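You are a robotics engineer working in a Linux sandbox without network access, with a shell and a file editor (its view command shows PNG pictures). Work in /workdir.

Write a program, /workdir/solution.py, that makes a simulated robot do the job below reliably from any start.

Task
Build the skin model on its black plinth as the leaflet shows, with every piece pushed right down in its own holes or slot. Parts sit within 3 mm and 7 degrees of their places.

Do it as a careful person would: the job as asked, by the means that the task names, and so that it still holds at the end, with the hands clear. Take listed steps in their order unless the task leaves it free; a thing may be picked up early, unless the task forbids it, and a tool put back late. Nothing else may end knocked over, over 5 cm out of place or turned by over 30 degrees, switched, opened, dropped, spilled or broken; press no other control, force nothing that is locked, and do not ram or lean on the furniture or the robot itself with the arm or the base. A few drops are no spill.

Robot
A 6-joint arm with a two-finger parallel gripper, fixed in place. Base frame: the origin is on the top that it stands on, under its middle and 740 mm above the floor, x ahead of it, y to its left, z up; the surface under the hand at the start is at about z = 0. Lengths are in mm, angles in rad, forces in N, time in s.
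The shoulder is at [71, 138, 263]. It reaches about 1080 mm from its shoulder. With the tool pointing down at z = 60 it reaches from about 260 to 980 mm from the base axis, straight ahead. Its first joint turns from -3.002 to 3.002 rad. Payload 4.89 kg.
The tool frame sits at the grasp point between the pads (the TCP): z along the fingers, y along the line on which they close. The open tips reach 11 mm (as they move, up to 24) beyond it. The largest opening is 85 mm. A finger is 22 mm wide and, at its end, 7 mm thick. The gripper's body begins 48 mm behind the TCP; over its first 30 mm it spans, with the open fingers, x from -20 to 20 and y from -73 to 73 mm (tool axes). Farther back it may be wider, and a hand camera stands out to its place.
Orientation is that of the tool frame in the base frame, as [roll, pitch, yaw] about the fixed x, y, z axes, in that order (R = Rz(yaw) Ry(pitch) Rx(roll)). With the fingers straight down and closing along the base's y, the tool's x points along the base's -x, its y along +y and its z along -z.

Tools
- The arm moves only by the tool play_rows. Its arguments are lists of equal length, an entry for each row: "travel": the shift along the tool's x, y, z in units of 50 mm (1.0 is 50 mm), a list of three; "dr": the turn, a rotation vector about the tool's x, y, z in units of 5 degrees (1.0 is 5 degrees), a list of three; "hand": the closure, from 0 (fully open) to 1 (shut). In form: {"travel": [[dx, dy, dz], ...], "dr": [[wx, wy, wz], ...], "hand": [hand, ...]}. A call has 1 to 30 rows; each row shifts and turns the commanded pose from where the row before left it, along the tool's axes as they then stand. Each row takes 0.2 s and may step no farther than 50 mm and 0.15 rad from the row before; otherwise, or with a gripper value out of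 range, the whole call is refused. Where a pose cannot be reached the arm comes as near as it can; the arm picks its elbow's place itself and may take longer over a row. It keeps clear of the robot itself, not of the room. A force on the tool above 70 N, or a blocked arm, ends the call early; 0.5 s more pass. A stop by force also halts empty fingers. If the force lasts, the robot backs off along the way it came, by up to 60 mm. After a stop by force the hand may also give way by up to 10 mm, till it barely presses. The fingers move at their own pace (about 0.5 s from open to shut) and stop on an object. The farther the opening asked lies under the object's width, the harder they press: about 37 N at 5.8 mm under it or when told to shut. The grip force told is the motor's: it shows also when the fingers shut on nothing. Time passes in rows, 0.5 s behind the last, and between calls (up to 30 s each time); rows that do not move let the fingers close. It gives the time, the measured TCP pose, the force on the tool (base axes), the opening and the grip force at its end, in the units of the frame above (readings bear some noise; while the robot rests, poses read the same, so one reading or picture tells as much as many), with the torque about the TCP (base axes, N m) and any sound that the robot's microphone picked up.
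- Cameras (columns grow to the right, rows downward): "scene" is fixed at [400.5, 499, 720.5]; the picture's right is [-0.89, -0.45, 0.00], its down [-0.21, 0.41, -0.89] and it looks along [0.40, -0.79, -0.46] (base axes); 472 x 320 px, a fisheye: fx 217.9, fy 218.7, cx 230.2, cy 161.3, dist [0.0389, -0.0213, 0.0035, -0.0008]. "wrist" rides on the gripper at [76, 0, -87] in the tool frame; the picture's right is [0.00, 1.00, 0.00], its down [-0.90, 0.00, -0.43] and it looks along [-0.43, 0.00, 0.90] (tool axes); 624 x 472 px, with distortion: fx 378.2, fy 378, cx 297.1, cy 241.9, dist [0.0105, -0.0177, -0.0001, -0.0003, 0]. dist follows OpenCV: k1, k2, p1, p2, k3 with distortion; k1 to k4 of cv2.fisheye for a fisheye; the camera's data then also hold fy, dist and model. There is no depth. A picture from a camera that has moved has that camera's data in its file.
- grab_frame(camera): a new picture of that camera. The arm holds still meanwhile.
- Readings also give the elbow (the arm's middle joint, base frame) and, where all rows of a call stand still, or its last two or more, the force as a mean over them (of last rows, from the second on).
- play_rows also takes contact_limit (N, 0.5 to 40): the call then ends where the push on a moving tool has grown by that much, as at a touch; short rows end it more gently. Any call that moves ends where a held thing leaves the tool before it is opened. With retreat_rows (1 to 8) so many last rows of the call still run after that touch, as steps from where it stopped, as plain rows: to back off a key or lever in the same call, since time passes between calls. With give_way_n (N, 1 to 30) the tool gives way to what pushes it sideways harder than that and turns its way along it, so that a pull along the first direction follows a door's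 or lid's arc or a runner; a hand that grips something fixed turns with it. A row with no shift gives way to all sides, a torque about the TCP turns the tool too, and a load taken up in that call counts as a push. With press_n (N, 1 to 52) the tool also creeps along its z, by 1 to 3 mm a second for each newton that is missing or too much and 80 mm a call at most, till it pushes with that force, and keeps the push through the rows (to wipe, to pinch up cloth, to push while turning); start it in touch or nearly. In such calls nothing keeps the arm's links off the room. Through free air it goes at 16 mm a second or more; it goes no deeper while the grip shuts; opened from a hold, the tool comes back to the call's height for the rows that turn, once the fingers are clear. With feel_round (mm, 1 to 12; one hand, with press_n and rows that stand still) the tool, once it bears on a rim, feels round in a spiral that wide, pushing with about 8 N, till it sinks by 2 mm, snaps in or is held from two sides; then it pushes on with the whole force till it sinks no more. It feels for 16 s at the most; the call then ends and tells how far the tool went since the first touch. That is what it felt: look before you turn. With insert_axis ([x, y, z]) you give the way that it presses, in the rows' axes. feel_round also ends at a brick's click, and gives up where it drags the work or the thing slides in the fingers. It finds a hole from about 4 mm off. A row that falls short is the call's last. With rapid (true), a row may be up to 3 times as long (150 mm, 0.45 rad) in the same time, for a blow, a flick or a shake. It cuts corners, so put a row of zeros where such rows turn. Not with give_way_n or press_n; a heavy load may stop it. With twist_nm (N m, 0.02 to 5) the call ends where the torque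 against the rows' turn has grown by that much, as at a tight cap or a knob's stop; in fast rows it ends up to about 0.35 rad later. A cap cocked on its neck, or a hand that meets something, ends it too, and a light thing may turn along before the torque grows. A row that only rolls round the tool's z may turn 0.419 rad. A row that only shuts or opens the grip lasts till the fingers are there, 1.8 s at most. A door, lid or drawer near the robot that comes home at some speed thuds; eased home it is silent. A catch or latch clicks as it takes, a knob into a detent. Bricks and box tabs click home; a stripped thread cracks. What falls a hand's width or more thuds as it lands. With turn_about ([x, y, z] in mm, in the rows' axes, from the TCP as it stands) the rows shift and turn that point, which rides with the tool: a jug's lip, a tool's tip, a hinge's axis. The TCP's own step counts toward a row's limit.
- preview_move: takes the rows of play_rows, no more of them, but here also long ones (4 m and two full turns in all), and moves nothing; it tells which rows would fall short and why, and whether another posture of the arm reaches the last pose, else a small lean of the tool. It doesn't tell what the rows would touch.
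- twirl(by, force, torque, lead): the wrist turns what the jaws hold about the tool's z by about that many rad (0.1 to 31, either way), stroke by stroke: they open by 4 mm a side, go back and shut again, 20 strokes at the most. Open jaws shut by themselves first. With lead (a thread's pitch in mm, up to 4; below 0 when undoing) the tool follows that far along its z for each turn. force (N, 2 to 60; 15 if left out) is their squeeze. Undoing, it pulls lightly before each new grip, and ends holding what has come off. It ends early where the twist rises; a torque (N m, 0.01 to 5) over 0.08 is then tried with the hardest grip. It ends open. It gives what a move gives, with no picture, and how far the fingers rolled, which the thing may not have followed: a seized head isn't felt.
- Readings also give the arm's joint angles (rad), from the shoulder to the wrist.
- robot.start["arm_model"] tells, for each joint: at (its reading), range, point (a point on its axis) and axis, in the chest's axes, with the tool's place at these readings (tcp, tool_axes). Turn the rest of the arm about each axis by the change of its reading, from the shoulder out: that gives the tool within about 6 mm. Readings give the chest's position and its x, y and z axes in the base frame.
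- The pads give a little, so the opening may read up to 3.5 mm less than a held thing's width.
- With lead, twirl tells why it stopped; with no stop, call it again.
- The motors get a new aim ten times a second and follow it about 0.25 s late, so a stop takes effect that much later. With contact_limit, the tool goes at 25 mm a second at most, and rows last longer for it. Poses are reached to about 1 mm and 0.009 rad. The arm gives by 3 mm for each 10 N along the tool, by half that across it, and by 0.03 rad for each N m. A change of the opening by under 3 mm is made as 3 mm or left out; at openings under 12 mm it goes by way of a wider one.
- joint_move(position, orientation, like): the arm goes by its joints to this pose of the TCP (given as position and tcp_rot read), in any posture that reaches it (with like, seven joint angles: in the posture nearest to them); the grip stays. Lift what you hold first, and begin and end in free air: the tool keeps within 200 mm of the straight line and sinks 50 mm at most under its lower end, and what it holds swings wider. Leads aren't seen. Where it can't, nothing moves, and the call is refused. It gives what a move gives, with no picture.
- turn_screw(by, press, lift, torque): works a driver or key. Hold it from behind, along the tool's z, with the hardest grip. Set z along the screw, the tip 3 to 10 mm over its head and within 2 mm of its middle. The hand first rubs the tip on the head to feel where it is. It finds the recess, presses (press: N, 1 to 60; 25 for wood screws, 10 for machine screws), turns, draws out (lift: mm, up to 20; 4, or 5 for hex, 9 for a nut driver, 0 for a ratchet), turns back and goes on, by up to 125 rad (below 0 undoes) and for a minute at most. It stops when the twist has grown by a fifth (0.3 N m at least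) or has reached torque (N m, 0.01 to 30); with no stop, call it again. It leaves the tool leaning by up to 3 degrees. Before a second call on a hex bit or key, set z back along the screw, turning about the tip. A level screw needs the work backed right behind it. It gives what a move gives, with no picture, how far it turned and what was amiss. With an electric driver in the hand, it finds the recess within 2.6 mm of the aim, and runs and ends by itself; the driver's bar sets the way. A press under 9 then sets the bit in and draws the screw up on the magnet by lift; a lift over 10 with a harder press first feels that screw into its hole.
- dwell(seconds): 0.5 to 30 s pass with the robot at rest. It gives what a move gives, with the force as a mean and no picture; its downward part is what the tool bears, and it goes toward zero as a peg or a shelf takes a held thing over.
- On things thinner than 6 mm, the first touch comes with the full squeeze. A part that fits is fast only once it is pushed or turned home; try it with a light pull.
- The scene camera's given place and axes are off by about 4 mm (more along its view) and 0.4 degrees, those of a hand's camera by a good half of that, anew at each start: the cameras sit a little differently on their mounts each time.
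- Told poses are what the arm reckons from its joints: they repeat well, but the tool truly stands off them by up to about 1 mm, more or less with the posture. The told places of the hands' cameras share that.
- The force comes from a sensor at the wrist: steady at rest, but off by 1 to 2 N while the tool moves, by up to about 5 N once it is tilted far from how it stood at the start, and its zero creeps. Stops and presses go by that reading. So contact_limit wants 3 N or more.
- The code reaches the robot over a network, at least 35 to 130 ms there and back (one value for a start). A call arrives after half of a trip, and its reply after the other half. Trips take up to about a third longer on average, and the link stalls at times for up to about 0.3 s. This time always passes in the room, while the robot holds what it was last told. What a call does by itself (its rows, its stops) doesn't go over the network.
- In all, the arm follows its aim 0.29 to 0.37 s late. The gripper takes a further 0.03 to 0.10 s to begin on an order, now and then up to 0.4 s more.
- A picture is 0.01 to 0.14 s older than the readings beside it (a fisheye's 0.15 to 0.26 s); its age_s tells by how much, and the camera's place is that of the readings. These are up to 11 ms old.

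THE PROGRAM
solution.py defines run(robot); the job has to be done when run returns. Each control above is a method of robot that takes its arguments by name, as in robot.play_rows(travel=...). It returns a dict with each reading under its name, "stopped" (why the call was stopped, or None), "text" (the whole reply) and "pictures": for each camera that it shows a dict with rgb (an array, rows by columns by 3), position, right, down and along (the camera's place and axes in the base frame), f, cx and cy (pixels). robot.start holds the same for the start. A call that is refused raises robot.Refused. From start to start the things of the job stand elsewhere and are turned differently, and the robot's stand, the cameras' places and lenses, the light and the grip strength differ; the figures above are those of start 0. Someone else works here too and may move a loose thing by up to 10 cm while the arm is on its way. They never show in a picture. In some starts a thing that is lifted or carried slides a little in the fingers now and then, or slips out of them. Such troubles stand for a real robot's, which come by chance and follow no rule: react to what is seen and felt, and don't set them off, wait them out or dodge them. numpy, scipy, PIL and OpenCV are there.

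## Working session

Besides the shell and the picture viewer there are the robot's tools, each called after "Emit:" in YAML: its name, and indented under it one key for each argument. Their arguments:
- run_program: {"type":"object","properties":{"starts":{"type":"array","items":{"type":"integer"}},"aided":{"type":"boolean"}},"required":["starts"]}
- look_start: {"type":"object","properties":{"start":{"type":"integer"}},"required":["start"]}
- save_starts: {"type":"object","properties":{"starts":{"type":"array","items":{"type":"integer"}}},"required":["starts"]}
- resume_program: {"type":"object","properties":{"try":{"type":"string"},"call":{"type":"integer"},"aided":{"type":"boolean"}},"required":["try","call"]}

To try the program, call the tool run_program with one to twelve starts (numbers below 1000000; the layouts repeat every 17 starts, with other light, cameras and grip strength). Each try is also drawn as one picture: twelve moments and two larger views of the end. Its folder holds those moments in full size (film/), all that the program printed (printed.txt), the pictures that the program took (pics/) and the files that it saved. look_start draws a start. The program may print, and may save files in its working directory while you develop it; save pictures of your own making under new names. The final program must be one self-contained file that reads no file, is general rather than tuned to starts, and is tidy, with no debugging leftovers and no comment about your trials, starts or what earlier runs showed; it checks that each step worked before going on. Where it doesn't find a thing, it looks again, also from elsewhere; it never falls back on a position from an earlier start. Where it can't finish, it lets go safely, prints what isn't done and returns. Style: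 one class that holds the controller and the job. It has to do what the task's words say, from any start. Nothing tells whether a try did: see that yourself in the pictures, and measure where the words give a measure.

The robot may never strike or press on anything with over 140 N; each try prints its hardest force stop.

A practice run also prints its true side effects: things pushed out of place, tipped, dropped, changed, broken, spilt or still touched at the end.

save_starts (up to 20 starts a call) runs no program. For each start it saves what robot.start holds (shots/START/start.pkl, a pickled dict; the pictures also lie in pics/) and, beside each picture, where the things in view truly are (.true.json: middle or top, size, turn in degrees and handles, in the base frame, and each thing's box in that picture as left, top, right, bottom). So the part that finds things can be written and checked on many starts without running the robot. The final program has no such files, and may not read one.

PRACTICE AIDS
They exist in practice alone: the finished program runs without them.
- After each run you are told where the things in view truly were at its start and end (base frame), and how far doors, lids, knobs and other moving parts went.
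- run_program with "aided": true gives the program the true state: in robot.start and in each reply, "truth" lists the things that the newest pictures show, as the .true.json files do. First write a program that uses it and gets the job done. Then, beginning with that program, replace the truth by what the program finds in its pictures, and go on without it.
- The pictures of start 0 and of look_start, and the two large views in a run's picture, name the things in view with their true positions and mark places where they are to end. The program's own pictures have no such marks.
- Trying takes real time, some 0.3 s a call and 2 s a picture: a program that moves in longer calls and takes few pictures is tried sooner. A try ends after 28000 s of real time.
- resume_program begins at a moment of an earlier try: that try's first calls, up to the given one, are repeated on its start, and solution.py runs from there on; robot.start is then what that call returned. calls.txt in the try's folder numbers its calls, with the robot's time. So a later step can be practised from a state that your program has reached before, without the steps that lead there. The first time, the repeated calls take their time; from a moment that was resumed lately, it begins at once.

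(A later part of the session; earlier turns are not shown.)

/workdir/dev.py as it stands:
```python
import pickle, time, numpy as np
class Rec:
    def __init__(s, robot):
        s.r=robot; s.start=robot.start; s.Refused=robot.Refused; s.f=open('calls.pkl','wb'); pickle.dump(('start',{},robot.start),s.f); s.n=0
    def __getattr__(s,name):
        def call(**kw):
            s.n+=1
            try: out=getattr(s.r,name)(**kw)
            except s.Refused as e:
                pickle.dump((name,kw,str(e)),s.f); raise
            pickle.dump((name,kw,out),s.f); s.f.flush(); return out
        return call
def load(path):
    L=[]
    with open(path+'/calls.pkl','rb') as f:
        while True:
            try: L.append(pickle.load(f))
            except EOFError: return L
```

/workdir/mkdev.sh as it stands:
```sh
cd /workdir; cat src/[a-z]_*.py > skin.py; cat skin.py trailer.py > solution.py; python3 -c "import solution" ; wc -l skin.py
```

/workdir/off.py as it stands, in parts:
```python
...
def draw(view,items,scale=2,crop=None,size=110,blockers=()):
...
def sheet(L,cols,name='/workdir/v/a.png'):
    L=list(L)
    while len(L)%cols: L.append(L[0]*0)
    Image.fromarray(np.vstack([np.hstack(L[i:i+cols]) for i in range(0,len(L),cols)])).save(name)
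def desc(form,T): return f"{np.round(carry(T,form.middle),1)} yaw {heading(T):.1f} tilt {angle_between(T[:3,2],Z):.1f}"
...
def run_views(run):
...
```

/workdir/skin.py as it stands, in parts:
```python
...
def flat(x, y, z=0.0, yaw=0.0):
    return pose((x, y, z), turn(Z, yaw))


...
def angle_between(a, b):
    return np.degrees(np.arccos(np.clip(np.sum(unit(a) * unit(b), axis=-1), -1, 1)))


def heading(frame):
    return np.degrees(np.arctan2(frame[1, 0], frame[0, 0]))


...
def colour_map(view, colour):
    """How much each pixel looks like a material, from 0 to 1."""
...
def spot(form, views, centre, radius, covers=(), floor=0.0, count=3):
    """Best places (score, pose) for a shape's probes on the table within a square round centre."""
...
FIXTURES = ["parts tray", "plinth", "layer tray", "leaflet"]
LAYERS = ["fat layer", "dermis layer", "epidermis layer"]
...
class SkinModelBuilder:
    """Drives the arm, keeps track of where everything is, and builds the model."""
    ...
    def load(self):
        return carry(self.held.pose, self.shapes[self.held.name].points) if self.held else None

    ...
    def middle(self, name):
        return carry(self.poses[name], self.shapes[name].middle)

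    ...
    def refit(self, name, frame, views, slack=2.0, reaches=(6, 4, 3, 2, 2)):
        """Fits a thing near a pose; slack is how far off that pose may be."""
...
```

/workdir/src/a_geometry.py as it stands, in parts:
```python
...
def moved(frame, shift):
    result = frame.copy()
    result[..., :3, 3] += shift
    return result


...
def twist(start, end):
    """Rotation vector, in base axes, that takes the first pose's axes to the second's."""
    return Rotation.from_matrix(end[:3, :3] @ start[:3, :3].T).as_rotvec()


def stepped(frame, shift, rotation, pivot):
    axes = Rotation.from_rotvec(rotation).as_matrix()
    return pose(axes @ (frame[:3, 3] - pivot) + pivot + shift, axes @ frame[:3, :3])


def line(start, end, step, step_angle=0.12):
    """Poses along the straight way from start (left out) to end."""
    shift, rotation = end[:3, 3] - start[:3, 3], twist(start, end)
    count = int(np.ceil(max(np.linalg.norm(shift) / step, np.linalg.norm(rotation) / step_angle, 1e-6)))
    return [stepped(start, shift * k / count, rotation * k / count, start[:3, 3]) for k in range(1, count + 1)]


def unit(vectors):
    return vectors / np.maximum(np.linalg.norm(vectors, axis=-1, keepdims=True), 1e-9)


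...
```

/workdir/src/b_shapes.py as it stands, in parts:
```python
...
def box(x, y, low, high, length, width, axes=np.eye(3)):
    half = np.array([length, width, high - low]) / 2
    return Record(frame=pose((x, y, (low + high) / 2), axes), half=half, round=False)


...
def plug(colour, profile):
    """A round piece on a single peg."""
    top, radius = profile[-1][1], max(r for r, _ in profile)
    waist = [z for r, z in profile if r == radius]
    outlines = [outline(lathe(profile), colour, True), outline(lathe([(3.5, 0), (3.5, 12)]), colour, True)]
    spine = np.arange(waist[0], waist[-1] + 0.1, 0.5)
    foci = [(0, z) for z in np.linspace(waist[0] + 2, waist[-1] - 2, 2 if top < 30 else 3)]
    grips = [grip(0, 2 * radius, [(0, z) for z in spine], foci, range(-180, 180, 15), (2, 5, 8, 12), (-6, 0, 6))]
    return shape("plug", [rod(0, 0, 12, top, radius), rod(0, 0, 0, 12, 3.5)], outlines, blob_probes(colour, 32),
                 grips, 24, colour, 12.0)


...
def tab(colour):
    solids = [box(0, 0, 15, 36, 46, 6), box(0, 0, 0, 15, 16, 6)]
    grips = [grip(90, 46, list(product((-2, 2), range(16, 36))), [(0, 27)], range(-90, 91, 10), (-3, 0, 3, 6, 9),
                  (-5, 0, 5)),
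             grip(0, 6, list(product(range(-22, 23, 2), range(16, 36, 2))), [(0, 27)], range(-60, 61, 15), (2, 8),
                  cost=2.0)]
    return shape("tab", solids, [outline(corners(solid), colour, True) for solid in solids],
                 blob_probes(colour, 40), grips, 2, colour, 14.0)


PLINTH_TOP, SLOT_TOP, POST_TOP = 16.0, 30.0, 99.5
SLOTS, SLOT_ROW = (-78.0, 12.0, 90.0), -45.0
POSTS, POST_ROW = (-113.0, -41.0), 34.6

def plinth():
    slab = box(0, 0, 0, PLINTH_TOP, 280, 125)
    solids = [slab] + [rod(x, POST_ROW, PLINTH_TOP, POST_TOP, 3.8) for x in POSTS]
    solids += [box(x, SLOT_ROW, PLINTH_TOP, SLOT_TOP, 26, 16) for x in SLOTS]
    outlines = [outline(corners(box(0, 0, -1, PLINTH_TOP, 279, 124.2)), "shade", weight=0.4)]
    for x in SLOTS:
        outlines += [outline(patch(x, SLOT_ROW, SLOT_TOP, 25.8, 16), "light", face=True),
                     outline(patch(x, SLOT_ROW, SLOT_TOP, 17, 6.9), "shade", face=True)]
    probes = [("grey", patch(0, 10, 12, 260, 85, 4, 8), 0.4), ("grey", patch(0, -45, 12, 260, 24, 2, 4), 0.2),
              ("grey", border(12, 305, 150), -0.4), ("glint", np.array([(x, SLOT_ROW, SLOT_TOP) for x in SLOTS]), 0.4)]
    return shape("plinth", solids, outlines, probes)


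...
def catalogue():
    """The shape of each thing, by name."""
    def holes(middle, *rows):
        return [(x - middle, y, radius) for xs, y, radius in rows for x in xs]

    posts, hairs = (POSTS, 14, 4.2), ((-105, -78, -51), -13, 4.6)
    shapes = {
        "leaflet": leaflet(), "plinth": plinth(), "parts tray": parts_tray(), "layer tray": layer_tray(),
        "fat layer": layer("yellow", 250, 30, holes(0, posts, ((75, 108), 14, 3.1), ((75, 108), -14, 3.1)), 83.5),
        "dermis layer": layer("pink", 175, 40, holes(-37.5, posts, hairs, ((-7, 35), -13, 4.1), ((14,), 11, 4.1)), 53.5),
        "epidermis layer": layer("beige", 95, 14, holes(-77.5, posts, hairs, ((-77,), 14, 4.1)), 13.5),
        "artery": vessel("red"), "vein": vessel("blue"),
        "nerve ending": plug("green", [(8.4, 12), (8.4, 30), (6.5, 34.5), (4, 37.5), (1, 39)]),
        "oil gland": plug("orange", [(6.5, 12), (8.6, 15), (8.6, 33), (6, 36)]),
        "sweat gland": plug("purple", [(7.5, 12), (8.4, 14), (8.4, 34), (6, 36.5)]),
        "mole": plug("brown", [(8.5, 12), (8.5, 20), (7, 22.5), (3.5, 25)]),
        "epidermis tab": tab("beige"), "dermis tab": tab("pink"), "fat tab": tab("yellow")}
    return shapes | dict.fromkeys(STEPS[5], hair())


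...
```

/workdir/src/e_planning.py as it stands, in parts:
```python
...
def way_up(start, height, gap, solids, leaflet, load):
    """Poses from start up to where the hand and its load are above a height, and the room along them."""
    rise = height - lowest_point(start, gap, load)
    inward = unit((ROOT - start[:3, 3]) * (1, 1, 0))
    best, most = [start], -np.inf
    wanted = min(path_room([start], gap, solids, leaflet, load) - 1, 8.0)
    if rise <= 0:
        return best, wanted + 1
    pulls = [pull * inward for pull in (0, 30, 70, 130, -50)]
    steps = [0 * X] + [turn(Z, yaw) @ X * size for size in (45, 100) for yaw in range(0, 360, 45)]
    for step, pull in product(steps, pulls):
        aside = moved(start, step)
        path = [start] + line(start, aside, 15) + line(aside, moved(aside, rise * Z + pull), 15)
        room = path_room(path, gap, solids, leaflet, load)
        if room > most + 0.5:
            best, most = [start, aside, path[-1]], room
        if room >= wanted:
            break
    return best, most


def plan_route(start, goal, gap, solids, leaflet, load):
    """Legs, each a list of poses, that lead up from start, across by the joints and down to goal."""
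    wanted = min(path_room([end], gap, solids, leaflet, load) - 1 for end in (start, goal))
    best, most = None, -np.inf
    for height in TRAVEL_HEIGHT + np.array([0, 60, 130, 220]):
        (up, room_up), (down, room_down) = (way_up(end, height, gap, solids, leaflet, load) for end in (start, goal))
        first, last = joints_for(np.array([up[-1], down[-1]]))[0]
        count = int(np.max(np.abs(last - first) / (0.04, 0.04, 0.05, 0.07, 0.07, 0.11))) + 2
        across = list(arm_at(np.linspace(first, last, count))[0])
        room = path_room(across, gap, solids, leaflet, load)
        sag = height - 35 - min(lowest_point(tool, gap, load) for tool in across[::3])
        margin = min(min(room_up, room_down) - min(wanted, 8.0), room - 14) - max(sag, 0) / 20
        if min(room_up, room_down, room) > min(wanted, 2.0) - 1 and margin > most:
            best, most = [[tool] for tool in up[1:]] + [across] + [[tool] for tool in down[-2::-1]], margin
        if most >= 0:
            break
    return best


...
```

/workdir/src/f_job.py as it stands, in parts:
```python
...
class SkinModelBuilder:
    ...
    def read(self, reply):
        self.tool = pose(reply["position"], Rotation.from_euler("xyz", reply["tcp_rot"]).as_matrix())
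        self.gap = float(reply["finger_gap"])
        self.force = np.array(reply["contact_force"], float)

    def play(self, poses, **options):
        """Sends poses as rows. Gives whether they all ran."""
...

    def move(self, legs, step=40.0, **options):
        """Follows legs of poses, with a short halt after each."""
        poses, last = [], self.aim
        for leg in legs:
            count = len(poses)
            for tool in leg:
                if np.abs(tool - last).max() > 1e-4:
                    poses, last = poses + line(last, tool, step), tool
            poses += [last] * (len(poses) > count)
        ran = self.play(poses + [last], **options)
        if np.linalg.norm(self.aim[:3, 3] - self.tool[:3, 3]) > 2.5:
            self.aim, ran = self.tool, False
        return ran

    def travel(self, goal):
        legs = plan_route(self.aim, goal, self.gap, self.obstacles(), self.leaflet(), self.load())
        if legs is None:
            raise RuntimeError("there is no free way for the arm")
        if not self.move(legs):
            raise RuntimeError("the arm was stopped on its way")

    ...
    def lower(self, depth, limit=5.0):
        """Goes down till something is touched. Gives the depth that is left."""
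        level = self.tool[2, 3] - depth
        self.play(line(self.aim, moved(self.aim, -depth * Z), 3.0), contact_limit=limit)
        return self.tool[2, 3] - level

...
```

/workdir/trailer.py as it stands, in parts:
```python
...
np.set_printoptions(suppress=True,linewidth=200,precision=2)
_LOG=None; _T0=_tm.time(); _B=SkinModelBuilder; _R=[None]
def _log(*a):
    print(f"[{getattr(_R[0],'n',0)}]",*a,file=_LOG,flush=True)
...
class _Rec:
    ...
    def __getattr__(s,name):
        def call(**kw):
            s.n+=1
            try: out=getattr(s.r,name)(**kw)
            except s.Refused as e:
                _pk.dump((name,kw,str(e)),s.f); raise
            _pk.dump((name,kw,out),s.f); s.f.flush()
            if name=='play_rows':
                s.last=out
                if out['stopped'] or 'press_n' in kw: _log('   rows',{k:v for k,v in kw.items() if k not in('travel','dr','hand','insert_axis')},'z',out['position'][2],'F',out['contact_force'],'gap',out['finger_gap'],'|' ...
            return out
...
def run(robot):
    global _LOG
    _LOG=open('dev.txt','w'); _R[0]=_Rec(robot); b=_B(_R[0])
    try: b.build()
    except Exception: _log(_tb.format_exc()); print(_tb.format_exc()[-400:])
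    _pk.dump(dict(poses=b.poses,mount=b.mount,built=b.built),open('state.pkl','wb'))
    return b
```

View /workdir/v/a.png

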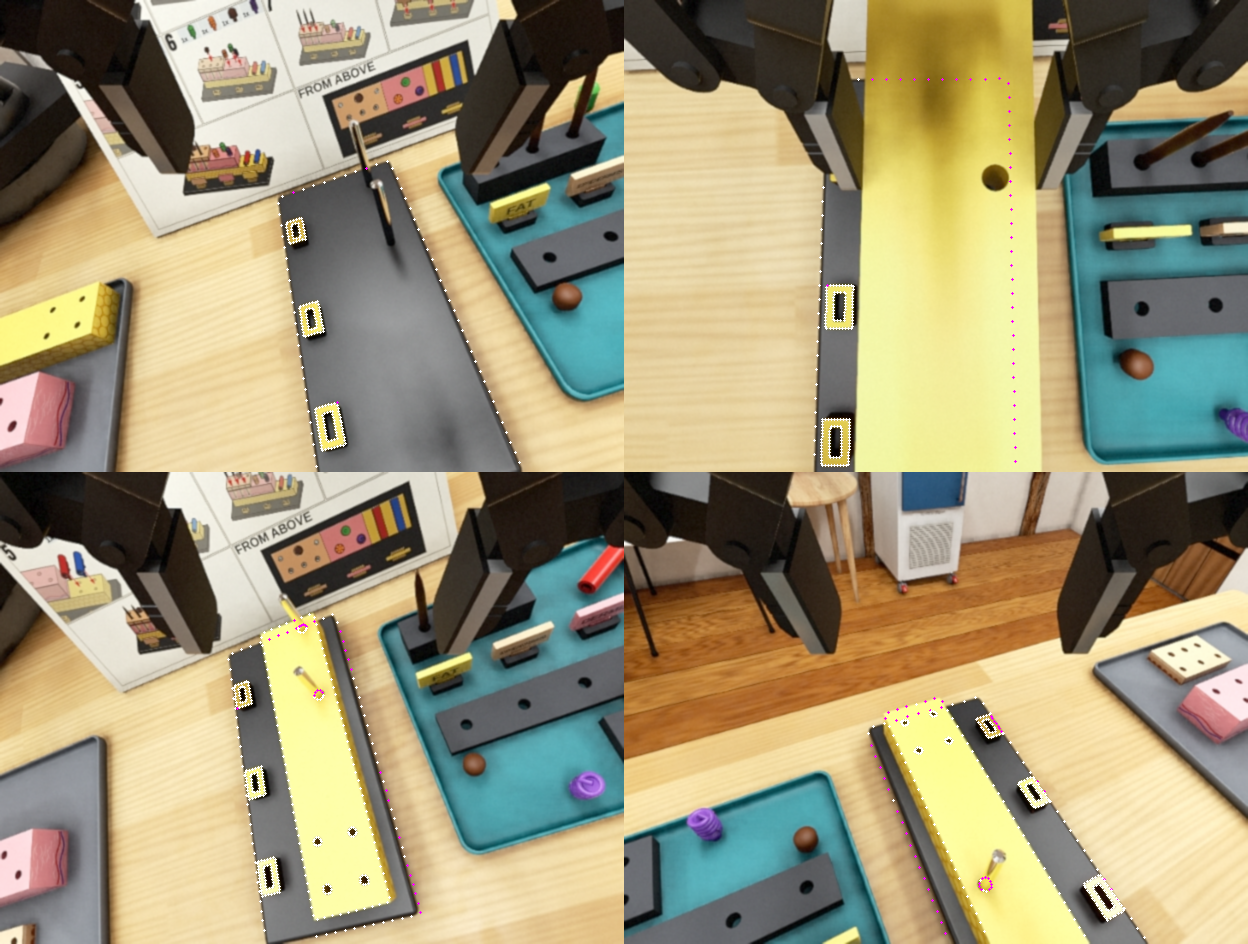

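```bash
cd /workdir; python3 - <<'E'
p='src/b_shapes.py'; s=open(p).read()
s=s.replace("16.0, 30.0, 99.5","18.0, 30.0, 99.0").replace("(-113.0, -41.0), 34.6","(-113.0, -41.0), 35.0")
s=s.replace("box(0, 0, -1, PLINTH_TOP, 279, 124.2)","box(0, 0, -2, PLINTH_TOP - 1.5, 279, 124.2)")
s=s.replace("4.1)), 83.5)","4.1)), 81.0)").replace("3.1)), 83.5)","3.1)), 81.0)").replace("53.5)","51.0)").replace("13.5)","11.0)").replace("colour, 14.0)","colour, 12.0)")
open(p,'w').write(s)
p='src/e_planning.py'; s=open(p).read()
s=s.replace("(0.04, 0.04, 0.05, 0.07, 0.07, 0.11)","(0.025, 0.025, 0.03, 0.045, 0.045, 0.065)")
s=s.replace("for tool in across[::3])","for tool in across[::5])")
open(p,'w').write(s)
p='src/a_geometry.py'; s=open(p).read()
s=s.replace('''def unit(vectors):''','''def paced(path, step):
    """Poses at even steps along a path of poses, its first left out."""
    moves = [(b[:3, 3] - a[:3, 3], twist(a, b)) for a, b in zip(path, path[1:])]
    lengths = np.array([max(np.linalg.norm(shift) / step, np.linalg.norm(rotation) / 0.14, 1e-6)
                        for shift, rotation in moves])
    ends, poses = np.cumsum(lengths), []
    for along in np.linspace(0, ends[-1], int(np.ceil(ends[-1] - 1e-3)) + 1)[1:]:
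        k = min(np.searchsorted(ends, along), len(moves) - 1)
        share = 1 - (ends[k] - along) / lengths[k]
        poses.append(stepped(path[k], share * moves[k][0], share * moves[k][1], path[k][:3, 3]))
    return poses


def unit(vectors):''')
a=s.index("def line("); b=s.index("def paced")
s=s[:a]+s[b:]
open(p,'w').write(s)
p='src/e_planning.py'; s=open(p).read()
s=s.replace("path = [start] + line(start, aside, 15) + line(aside, moved(aside, rise * Z + pull), 15)","top = moved(aside, rise * Z + pull)\n        path = [start] + paced([start, aside, top], 15)")
s=s.replace("[start, aside, path[-1]], room","[start, aside, top], room")
open(p,'w').write(s)
p='src/f_job.py'; s=open(p).read()
a=s.index("    def move(self"); b=s.index("    def travel")
s=s[:a]+'''    def move(self, legs, step=46.0, **options):
        """Follows legs of poses, with a short halt after each. Gives whether the arm got there."""
        poses = [self.aim]
        for leg in legs:
            steps = paced(poses[-1:] + leg, step)
            poses += steps + steps[-1:]
        ran = self.play(poses[1:], **options)
        miss = np.linalg.norm(self.aim[:3, 3] - self.tool[:3, 3])
        if miss > 1.8:
            self.aim = self.tool
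        return ran and miss < 8

'''+s[b:]
s=s.replace("self.play(line(self.aim, moved(self.aim, -depth * Z), 3.0), contact_limit=limit)","self.play(paced([self.aim, moved(self.aim, -depth * Z)], 4.0), contact_limit=limit)")
open(p,'w').write(s)
p='trailer.py'; s=open(p).read()
s=s.replace("            s.n+=1\n","            s.n+=1; t=_tm.time()\n").replace("            _pk.dump((name,kw,out),s.f); s.f.flush()\n","            _pk.dump((name,kw,out),s.f); s.f.flush(); _TT[name]=_TT.get(name,0)+_tm.time()-t\n")
s=s.replace("_LOG=None;","_TT={}; _LOG=None;").replace("    _pk.dump(dict(poses","    _log('END real',round(_tm.time()-_T0),'cpu',round(_tm.process_time()),{k:round(v) for k,v in _TT.items()},'robot',_R[0].last['time_s'],_tm.strftime('%H:%M:%S'))\n    _pk.dump(dict(poses")
open(p,'w').write(s)
E
sh mkdev.sh; cat >> solution.py <<'E'
_B.put_in=lambda s,n:None
E
```

```text
1238 skin.py
```

Emit:
run_program:
  starts: [1,2,4,5,6,8]
  aided: true

```text
start 1: the program ran to its end; ended at 63 s after 30 calls; force stops 0; side effects: none; picture: runs/011_start1/film.png
truly, at the start (base frame, mm): skin model plinth middle [532.0, 10.0, 50.0], turned 127.0 degrees; fat layer middle [268.0, -128.0, 19.0], turned 41.0 degrees; dermis layer middle [322.0, -190.0, 24.0], turned 41.0 degrees; epidermis layer middle [377.0, -253.0, 11.0], turned 41.0 degrees; model artery middle [815.0, 190.0, 21.0], turned 45.0 degrees; model vein middle [853.0, 319.0, 15.0], turned 24.0 degrees; model sweat gland middle [774.0, 119.0, 23.0], turned -13.0 degrees; model mole middle [784.0, 158.0, 17.0], turned 92.0 degrees; model oil gland middle [660.0, 331.0, 8.0], turned -135.0 degrees; model nerve ending middle [747.0, 343.0, 24.0], turned -141.0 degrees;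 model hair middle [633.0, 216.0, 57.0], turned 45.0 degrees; model hair middle [658.0, 240.0, 57.0], turned 45.0 degrees; model hair middle [682.0, 265.0, 57.0], turned 45.0 degrees; epidermis name tab middle [709.0, 231.0, 22.0], turned 45.0 degrees; dermis name tab middle [755.0, 277.0, 22.0], turned 45.0 degrees; fat name tab middle [663.0, 185.0, 22.0], turned 45.0 degrees
truly, at the end (base frame, mm): skin model plinth middle [532.0, 10.0, 50.0], turned 127.0 degrees; fat layer middle [268.0, -128.0, 19.0], turned 41.0 degrees; dermis layer middle [322.0, -191.0, 24.0], turned 41.0 degrees; epidermis layer middle [377.0, -253.0, 11.0], turned 41.0 degrees; model artery middle [815.0, 190.0, 21.0], turned 45.0 degrees; model vein middle [853.0, 319.0, 15.0], turned 24.0 degrees; model sweat gland middle [774.0, 119.0, 23.0], turned -13.0 degrees; model mole middle [784.0, 158.0, 17.0], turned 92.0 degrees; model oil gland middle [660.0, 331.0, 8.0], turned -135.0 degrees; model nerve ending middle [747.0, 343.0, 24.0], turned -141.0 degrees; model hair middle [633.0, 216.0, 57.0], turned 45.0 degrees; model hair middle [658.0, 240.0, 57.0], turned 45.0 degrees; model hair middle [682.0, 265.0, 57.0], turned 45.0 degrees; epidermis name tab middle [709.0, 231.0, 22.0], turned 45.0 degrees; dermis name tab middle [755.0, 277.0, 22.0], turned 45.0 degrees; fat name tab middle [663.0, 185.0, 22.0], turned 45.0 degrees

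start 2: the program ran to its end; ended at 86 s after 38 calls; force stops 0; side effects: none; picture: runs/011_start2/film.png
truly, at the start (base frame, mm): skin model plinth middle [611.0, 13.0, 50.0], turned 82.0 degrees; fat layer middle [747.0, -271.0, 19.0], turned 135.0 degrees; dermis layer middle [806.0, -212.0, 24.0], turned 135.0 degrees; epidermis layer middle [865.0, -154.0, 11.0], turned 135.0 degrees; model artery middle [308.0, 344.0, 15.0], turned -65.0 degrees; model vein middle [433.0, 283.0, 21.0], turned 4.0 degrees; model sweat gland middle [460.0, 213.0, 23.0], turned 57.0 degrees; model mole middle [499.0, 193.0, 17.0], turned 38.0 degrees; model oil gland middle [196.0, 251.0, 18.0], turned 19.0 degrees; model nerve ending middle [268.0, 187.0, 24.0], turned -44.0 degrees; model hair middle [376.0, 96.0, 57.0], turned 133.0 degrees; model hair middle [352.0, 122.0, 57.0], turned 133.0 degrees; model hair middle [328.0, 147.0, 57.0], turned 133.0 degrees; epidermis name tab middle [363.0, 173.0, 22.0], turned 133.0 degrees; dermis name tab middle [319.0, 221.0, 22.0], turned 133.0 degrees; fat name tab middle [407.0, 125.0, 22.0], turned 133.0 degrees
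truly, at the end (base frame, mm): skin model plinth middle [611.0, 13.0, 50.0], turned 82.0 degrees; fat layer middle [747.0, -271.0, 19.0], turned 135.0 degrees; dermis layer middle [806.0, -212.0, 24.0], turned 135.0 degrees; epidermis layer middle [865.0, -154.0, 11.0], turned 135.0 degrees; model artery middle [308.0, 344.0, 15.0], turned -65.0 degrees; model vein middle [433.0, 283.0, 21.0], turned 4.0 degrees; model sweat gland middle [460.0, 213.0, 23.0], turned 57.0 degrees; model mole middle [499.0, 193.0, 17.0], turned 38.0 degrees; model oil gland middle [196.0, 251.0, 18.0], turned 19.0 degrees; model nerve ending middle [268.0, 187.0, 24.0], turned -44.0 degrees; model hair middle [376.0, 96.0, 57.0], turned 133.0 degrees; model hair middle [352.0, 122.0, 57.0], turned 133.0 degrees; model hair middle [328.0, 147.0, 57.0], turned 133.0 degrees; epidermis name tab middle [363.0, 173.0, 22.0], turned 133.0 degrees; dermis name tab middle [319.0, 221.0, 22.0], turned 133.0 degrees; fat name tab middle [407.0, 125.0, 22.0], turned 133.0 degrees

start 4: the program ran to its end; ended at 64 s after 31 calls; force stops 0; side effects: none; picture: runs/011_start4/film.png
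truly, at the start (base frame, mm): skin model plinth middle [560.0, -39.0, 50.0], turned 122.0 degrees; fat layer middle [293.0, -188.0, 19.0], turned 48.0 degrees; dermis layer middle [355.0, -244.0, 24.0], turned 48.0 degrees; epidermis layer middle [417.0, -299.0, 11.0], turned 48.0 degrees; model artery middle [930.0, 237.0, 15.0], turned 133.0 degrees; model vein middle [863.0, 279.0, 6.0], turned 144.0 degrees; model sweat gland middle [814.0, 109.0, 12.0], turned 39.0 degrees; model mole middle [776.0, 82.0, 17.0], turned -176.0 degrees; model oil gland middle [963.0, 222.0, 18.0], turned 146.0 degrees; model nerve ending middle [734.0, 272.0, 24.0], turned -87.0 degrees; model hair middle [668.0, 181.0, 57.0], turned 45.0 degrees; model hair middle [693.0, 205.0, 57.0], turned 45.0 degrees; model hair middle [718.0, 230.0, 57.0], turned 45.0 degrees; epidermis name tab middle [745.0, 196.0, 22.0], turned 45.0 degrees; dermis name tab middle [790.0, 242.0, 22.0], turned 45.0 degrees; fat name tab middle [699.0, 150.0, 22.0], turned 45.0 degrees
truly, at the end (base frame, mm): skin model plinth middle [560.0, -39.0, 50.0], turned 122.0 degrees; fat layer middle [293.0, -188.0, 19.0], turned 48.0 degrees; dermis layer middle [355.0, -244.0, 24.0], turned 48.0 degrees; epidermis layer middle [417.0, -299.0, 11.0], turned 48.0 degrees; model artery middle [930.0, 237.0, 15.0], turned 133.0 degrees; model vein middle [863.0, 279.0, 6.0], turned 144.0 degrees; model sweat gland middle [814.0, 109.0, 12.0], turned 39.0 degrees; model mole middle [776.0, 82.0, 17.0], turned -176.0 degrees; model oil gland middle [963.0, 222.0, 18.0], turned 146.0 degrees; model nerve ending middle [734.0, 272.0, 24.0], turned -87.0 degrees; model hair middle [668.0, 181.0, 57.0], turned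 45.0 degrees; model hair middle [693.0, 205.0, 57.0], turned 45.0 degrees; model hair middle [718.0, 230.0, 57.0], turned 45.0 degrees; epidermis name tab middle [745.0, 196.0, 22.0], turned 45.0 degrees; dermis name tab middle [790.0, 242.0, 22.0], turned 45.0 degrees; fat name tab middle [699.0, 150.0, 22.0], turned 45.0 degrees

start 5: the program ran to its end; ended at 81 s after 37 calls; force stops 0; side effects: none; picture: runs/011_start5/film.png
truly, at the start (base frame, mm): skin model plinth middle [407.0, -438.0, 50.0], turned -170.0 degrees; fat layer middle [333.0, -723.0, 19.0], turned 91.0 degrees; dermis layer middle [416.0, -721.0, 24.0], turned 91.0 degrees; epidermis layer middle [499.0, -719.0, 11.0], turned 91.0 degrees; model artery middle [474.0, -104.0, 21.0], turned -12.0 degrees; model vein middle [442.0, 26.0, 15.0], turned 70.0 degrees; model sweat gland middle [518.0, -209.0, 23.0], turned 139.0 degrees; model mole middle [472.0, -219.0, 17.0], turned -63.0 degrees; model oil gland middle [361.0, -91.0, 22.0], turned -104.0 degrees; model nerve ending middle [435.0, -59.0, 26.0], turned 90.0 degrees; model hair middle [345.0, -200.0, 57.0], turned 90.0 degrees; model hair middle [345.0, -165.0, 57.0], turned 90.0 degrees; model hair middle [345.0, -130.0, 57.0], turned 90.0 degrees; epidermis name tab middle [388.0, -135.0, 22.0], turned 90.0 degrees; dermis name tab middle [388.0, -70.0, 22.0], turned 90.0 degrees; fat name tab middle [388.0, -200.0, 22.0], turned 90.0 degrees
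truly, at the end (base frame, mm): skin model plinth middle [407.0, -438.0, 50.0], turned -170.0 degrees; fat layer middle [333.0, -723.0, 19.0], turned 91.0 degrees; dermis layer middle [416.0, -721.0, 24.0], turned 91.0 degrees; epidermis layer middle [499.0, -719.0, 11.0], turned 91.0 degrees; model artery middle [474.0, -104.0, 21.0], turned -12.0 degrees; model vein middle [442.0, 26.0, 15.0], turned 70.0 degrees; model sweat gland middle [518.0, -209.0, 23.0], turned 139.0 degrees; model mole middle [472.0, -219.0, 17.0], turned -63.0 degrees; model oil gland middle [361.0, -91.0, 22.0], turned -104.0 degrees; model nerve ending middle [435.0, -59.0, 26.0], turned 90.0 degrees; model hair middle [345.0, -200.0, 57.0], turned 90.0 degrees; model hair middle [345.0, -165.0, 57.0], turned 90.0 degrees; model hair middle [345.0, -130.0, 57.0], turned 90.0 degrees; epidermis name tab middle [388.0, -135.0, 22.0], turned 90.0 degrees; dermis name tab middle [388.0, -70.0, 22.0], turned 90.0 degrees; fat name tab middle [388.0, -200.0, 22.0], turned 90.0 degrees

start 6: the program ran to its end; ended at 67 s after 31 calls; force stops 0; side effects: none; picture: runs/011_start6/film.png
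truly, at the start (base frame, mm): skin model plinth middle [567.0, 5.0, 50.0], turned 166.0 degrees; fat layer middle [305.0, -171.0, 19.0], turned 43.0 degrees; dermis layer middle [362.0, -232.0, 24.0], turned 43.0 degrees; epidermis layer middle [402.0, -314.0, 11.0], turned -138.0 degrees; model artery middle [761.0, 292.0, 19.0], turned -138.0 degrees; model vein middle [896.0, 181.0, 19.0], turned -150.0 degrees; model sweat gland middle [779.0, 98.0, 23.0], turned 14.0 degrees; model mole middle [691.0, 133.0, 16.0], turned -59.0 degrees; model oil gland middle [687.0, 326.0, 8.0], turned -143.0 degrees; model nerve ending middle [877.0, 275.0, 20.0], turned -23.0 degrees; model hair middle [658.0, 188.0, 57.0], turned 42.0 degrees; model hair middle [683.0, 211.0, 57.0], turned 42.0 degrees; model hair middle [709.0, 235.0, 57.0], turned 42.0 degrees; epidermis name tab middle [735.0, 200.0, 22.0], turned 42.0 degrees; dermis name tab middle [783.0, 244.0, 22.0], turned 42.0 degrees; fat name tab middle [686.0, 156.0, 22.0], turned 42.0 degrees
truly, at the end (base frame, mm): skin model plinth middle [568.0, 5.0, 50.0], turned 166.0 degrees; fat layer middle [305.0, -171.0, 19.0], turned 43.0 degrees; dermis layer middle [362.0, -232.0, 24.0], turned 43.0 degrees; epidermis layer middle [402.0, -315.0, 11.0], turned -138.0 degrees; model artery middle [761.0, 292.0, 19.0], turned -138.0 degrees; model vein middle [896.0, 181.0, 19.0], turned -150.0 degrees; model sweat gland middle [779.0, 98.0, 23.0], turned 14.0 degrees; model mole middle [691.0, 133.0, 16.0], turned -59.0 degrees; model oil gland middle [687.0, 326.0, 8.0], turned -143.0 degrees; model nerve ending middle [877.0, 275.0, 20.0], turned -23.0 degrees; model hair middle [658.0, 188.0, 57.0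], turned 42.0 degrees; model hair middle [683.0, 211.0, 57.0], turned 42.0 degrees; model hair middle [709.0, 235.0, 57.0], turned 42.0 degrees; epidermis name tab middle [735.0, 200.0, 22.0], turned 42.0 degrees; dermis name tab middle [783.0, 244.0, 22.0], turned 42.0 degrees; fat name tab middle [686.0, 156.0, 22.0], turned 42.0 degrees

start 8: the program ran to its end; ended at 67 s after 31 calls; force stops 0; side effects: none; picture: runs/011_start8/film.png
truly, at the start (base frame, mm): skin model plinth middle [531.0, 72.0, 50.0], turned -54.0 degrees; fat layer middle [240.0, -89.0, 19.0], turned 47.0 degrees; dermis layer middle [301.0, -145.0, 24.0], turned 47.0 degrees; epidermis layer middle [361.0, -202.0, 11.0], turned 47.0 degrees; model artery middle [875.0, 304.0, 15.0], turned -13.0 degrees; model vein middle [725.0, 373.0, 17.0], turned 142.0 degrees; model sweat gland middle [733.0, 178.0, 23.0], turned -171.0 degrees; model oil gland middle [724.0, 294.0, 20.0], turned 132.0 degrees; model nerve ending middle [674.0, 337.0, 24.0], turned 58.0 degrees; model hair middle [597.0, 251.0, 57.0], turned 45.0 degrees; model hair middle [622.0, 276.0, 57.0], turned 45.0 degrees; model hair middle [647.0, 301.0, 57.0], turned 45.0 degrees; epidermis name tab middle [674.0, 267.0, 22.0], turned 45.0 degrees; dermis name tab middle [718.0, 315.0, 22.0], turned 45.0 degrees; fat name tab middle [628.0, 221.0, 22.0], turned 45.0 degrees; skin model leaflet middle [373.0, 342.0, 133.0], turned 55.0 degrees
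truly, at the end (base frame, mm): skin model plinth middle [531.0, 72.0, 50.0], turned -54.0 degrees; fat layer middle [240.0, -89.0, 19.0], turned 47.0 degrees; dermis layer middle [301.0, -145.0, 24.0], turned 47.0 degrees; epidermis layer middle [361.0, -202.0, 11.0], turned 47.0 degrees; model artery middle [875.0, 304.0, 15.0], turned -13.0 degrees; model vein middle [725.0, 373.0, 17.0], turned 142.0 degrees; model sweat gland middle [733.0, 178.0, 23.0], turned -171.0 degrees; model mole middle [660.0, 147.0, 17.0], turned 58.0 degrees; model oil gland middle [724.0, 294.0, 20.0], turned 132.0 degrees; model nerve ending middle [674.0, 337.0, 24.0], turned 58.0 degrees; model hair middle [597.0, 251.0, 57.0], turned 45.0 degrees; model hair middle [622.0, 276.0, 57.0], turned 45.0 degrees; model hair middle [647.0, 301.0, 57.0], turned 45.0 degrees; epidermis name tab middle [674.0, 267.0, 22.0], turned 45.0 degrees; dermis name tab middle [718.0, 315.0, 22.0], turned 45.0 degrees; fat name tab middle [628.0, 221.0, 22.0], turned 45.0 degrees
```

```bash
cd /workdir; grep -h END runs/011*/dev.txt; cat >> off.py <<'E'
TN={'skin model plinth':'plinth','skin model leaflet':'leaflet','model artery':'artery','model vein':'vein','model mole':'mole','model oil gland':'oil gland','model sweat gland':'sweat gland','model nerve ending':'nerve ending','epidermis name tab':'epidermis tab','dermis name tab':'dermis tab','fat name tab':'fat tab'}
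def latest_truth(L,upto=None):
    T={}
    for n,kw,o in L[:upto]:
        if isinstance(o,dict) and o.get('truth') and n in('start','grab_frame'):
            hairs=[t for t in o['truth'] if t['name']=='model hair']
            for t in o['truth']:
                if t['name']!='model hair': T[TN.get(t['name'],t['name'])]=t
            if len(hairs)==3 or 'hairs' not in T: T['hairs']=hairs
    return T
def builder(run,upto=None):
    V,st,L=run_views(run)
    class R: start=L[0][2]
    b=SkinModelBuilder(R); b.views=[v for v in V if upto is None or v.call<=upto]; b.mount=st['mount']; b.poses=st['poses']; b.since={n:0 for n in b.poses}; b.built=st['built']
    return b,L
E
cat > cmp.py <<'E'
from off import *
import sys,glob,os
for run in sys.argv[1:]:
    run=os.path.basename(run); b,L=builder(run); T=latest_truth(L); out=[]
    for n in b.shapes:
        if n not in b.poses: out.append(n+' MISSING'); continue
        m=b.middle(n); t=T.get(n) if 'hair' not in n else min(T['hairs'],key=lambda t:np.linalg.norm(t['centre']-m))
        if t is None: continue
        e=m-t['centre']; tl=angle_between(b.poses[n][:3,2],Z); dy=(heading(b.poses[n])-t['yaw']+180)%360-180
        if n in FIXTURES: e[2]=0
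        if np.linalg.norm(e)>(2.5 if n!='leaflet' else 14) or abs(tl-t['tilt'])>5 or (n in LAYERS+['plinth','leaflet'] and abs(dy)>2): out.append(f"{n} {np.round(e,1)} tilt {tl:.0f}/{t['tilt']} dyaw {dy:.0f}")
    print(run,'; '.join(out))
E
python3 cmp.py runs/011*
```

```text
[30] END real 82 cpu 13 {'play_rows': 58, 'grab_frame': 11} robot 63.2 07:07:34
[38] END real 86 cpu 14 {'play_rows': 55, 'grab_frame': 13} robot 86.1 07:07:26
[31] END real 71 cpu 14 {'play_rows': 42, 'grab_frame': 11} robot 64.4 07:07:10
[37] END real 80 cpu 16 {'play_rows': 52, 'grab_frame': 13} robot 80.7 07:07:33
[31] END real 78 cpu 14 {'play_rows': 48, 'grab_frame': 12} robot 66.4 07:07:17
[31] END real 70 cpu 13 {'play_rows': 43, 'grab_frame': 11} robot 67.2 07:07:10
011_start1 leaflet [-74.6 -49.4   0. ] tilt 0/0 dyaw -7; epidermis layer [-18.9  22.4  -0. ] tilt 0/0 dyaw 180; artery [-5.   4.3  0.1] tilt 2/0 dyaw -0; oil gland [-8.3  8.2 -1.9] tilt 89/90 dyaw 179; epidermis tab MISSING
011_start2 layer tray [ 5.3 -5.3  0. ] tilt 0/0 dyaw 180; dermis layer MISSING; epidermis layer [18.1 17.7 -0.7] tilt 0/0 dyaw 180; vein [-3.5  0.4 -0. ] tilt 24/0 dyaw -1; nerve ending [-0.5  0.8  2.7] tilt 0/0 dyaw 43
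011_start4 artery [ 2.3 -2.6 -0.8] tilt 23/0 dyaw 0
011_start5 fat layer MISSING; dermis layer MISSING; epidermis layer [24.1 -0.4  0.2] tilt 0/0 dyaw -179; artery [ 0.8 -0.4  0.4] tilt 13/0 dyaw 180; vein [-5.8  4.9 -1.1] tilt 25/0 dyaw 0; nerve ending [-0.9 -0.4  3.7] tilt 1/0 dyaw 1; epidermis tab MISSING
011_start6 leaflet [-32.  -68.5   0. ] tilt 0/0 dyaw -8; artery [-5.2  4.9 -0.5] tilt 3/0 dyaw 180; mole [-3.5  1.7  0. ] tilt 10/35 dyaw 174
011_start8 vein [-2.6 -2.9  0.1] tilt 8/7 dyaw -1; nerve ending [ 0.9 -0.1  2.9] tilt 1/0 dyaw -149
```

```bash
cd /workdir; rm -f v/a.png; cat > t9.py <<'E'
from off import *
ims=[]
for s in (1,6):
    b,L=builder(f'011_start{s}'); t=latest_truth(L)['leaflet']; T=flat(*t['centre'][:2],0,t['yaw'])
    for v in b.views[:4]:
        im=draw(v,[(b.shapes['leaflet'],T)],1).copy(); m=colour_map(v,'white')[::-1,::-1]
        im[...,1]=im[...,1]*(1-.35*m); ims.append(cv2.resize(im,None,fx=.66,fy=.66,interpolation=cv2.INTER_AREA))
    print(t,[ (round(a,2),desc(b.shapes['leaflet'],p)) for a,p in spot(b.shapes['leaflet'],b.views[:4],(500,0),700,count=3)])
    r=b.refit('leaflet',T,b.views[:4],5); print(desc(b.shapes['leaflet'],r.pose),np.round(r.matches,2),r.counts)
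sheet(ims,4)
E
python3 t9.py | cut -c1-420
```

```text
{'name': 'skin model leaflet', 'centre': [397.0, 270.0, 133.0], 'size': [420.0, 193.0, 265.0], 'yaw': 48.0, 'tilt': 0, 'foot_top_z': [0.0, 265.0]} [(0.8, '[ -16.3 -532.2  132.5] yaw 130.0 tilt 0.0'), (0.8, '[323.8 216.3 132.5] yaw 40.0 tilt 0.0'), (0.78, '[ -16.2 -492.3  132.5] yaw 150.0 tilt 0.0')]
[393.6 270.4 132.5] yaw 47.6 tilt 0.0 [0.14 0.08 0.11 0.09] [49.0, 63.0, 19.0, 11.0]
{'name': 'skin model leaflet', 'centre': [405.0, 263.0, 133.0], 'size': [420.0, 193.0, 265.0], 'yaw': 52.0, 'tilt': 0, 'foot_top_z': [0.0, 265.0]} [(0.73, '[379.8 192.2 132.5] yaw 45.0 tilt 0.0'), (0.64, '[380.2 251.7 132.5] yaw -140.0 tilt 0.0'), (0.59, '[355.8 156.3 132.5] yaw 40.0 tilt 0.0')]
[403.9 264.3 132.5] yaw 52.4 tilt 0.0 [0.03 0.08 0.12 0.2 ] [51.0, 68.0, 18.0, 11.0]
```

View /workdir/v/a.png

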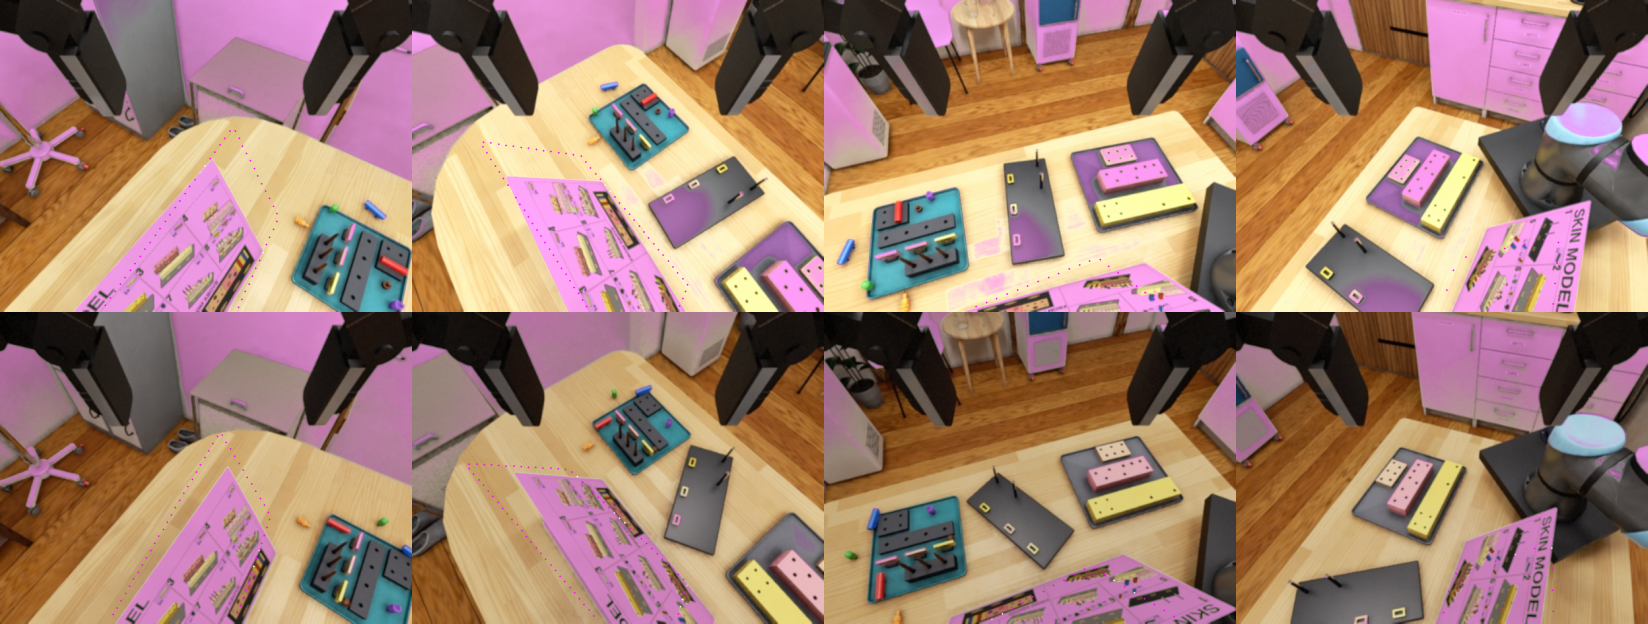

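```bash
cd /workdir; cat > t10.py <<'E'
from off import *
import sys,os
for run in sys.argv[1:]:
    run=os.path.basename(run); L=dev.load('runs/'+run); prev={}; out=[]
    for i,(n,kw,o) in enumerate(L):
        if 'joint angles' in o: q=o['joint angles'][0]
        for t in o.get('truth') or []:
            if t['name']=='model hair': continue
            k=t['name']; c=np.array(t['centre'])
            if k not in prev and 'leaflet' in k: out.append(f"first {i} {c} {t['yaw']}")
            if k in prev and np.linalg.norm(c-prev[k])>2.5: out.append(f"{i} {k} {prev[k]}->{c} {t['yaw']} q={q}")
            prev[k]=c
    print(run,out,'minq',min(o['joint angles'][0] for n,kw,o in L if 'joint angles' in o))
E
python3 t10.py runs/011*; grep -h leaflet runs/011*/dev.txt
```

```text
011_start1 ['first 11 [386. 158. 155.] 54.0', '13 skin model leaflet [386. 158. 155.]->[400. 148. 160.] 54.0 q=-1.663', '19 skin model leaflet [400. 148. 160.]->[397. 270. 133.] 48.0 q=0.066'] minq -1.663
011_start2 ['first 17 [ 394. -215.  133.] 132.0'] minq -0.761
011_start4 ['first 15 [427. 246. 133.] 44.0'] minq -1.332
011_start5 ['first 18 [ 121. -434.  133.] 93.0'] minq -1.436
011_start6 ['first 13 [405. 263. 133.] 52.0'] minq -1.616
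011_start8 ['first 0 [373. 342. 133.] 55.0'] minq -1.342
[10] search leaflet True [319.3 221.4 128.4] yaw 41.9 tilt 0.2 best 0.75 
[10] search leaflet True [ 395.5 -220.3  132. ] yaw 131.3 tilt 0.0 best 0.90 
[10] search leaflet True [429.4 249.9 133.7] yaw 44.0 tilt 0.0 best 0.73 
[10] search leaflet True [ 119.3 -434.4  134.1] yaw 92.9 tilt 0.3 best 0.80 
[10] search leaflet True [371.1 190.6 129.5] yaw 44.0 tilt 0.2 best 0.55 
[10] search leaflet True [373.8 342.2 132.2] yaw 54.9 tilt 0.1 best 0.84 
```

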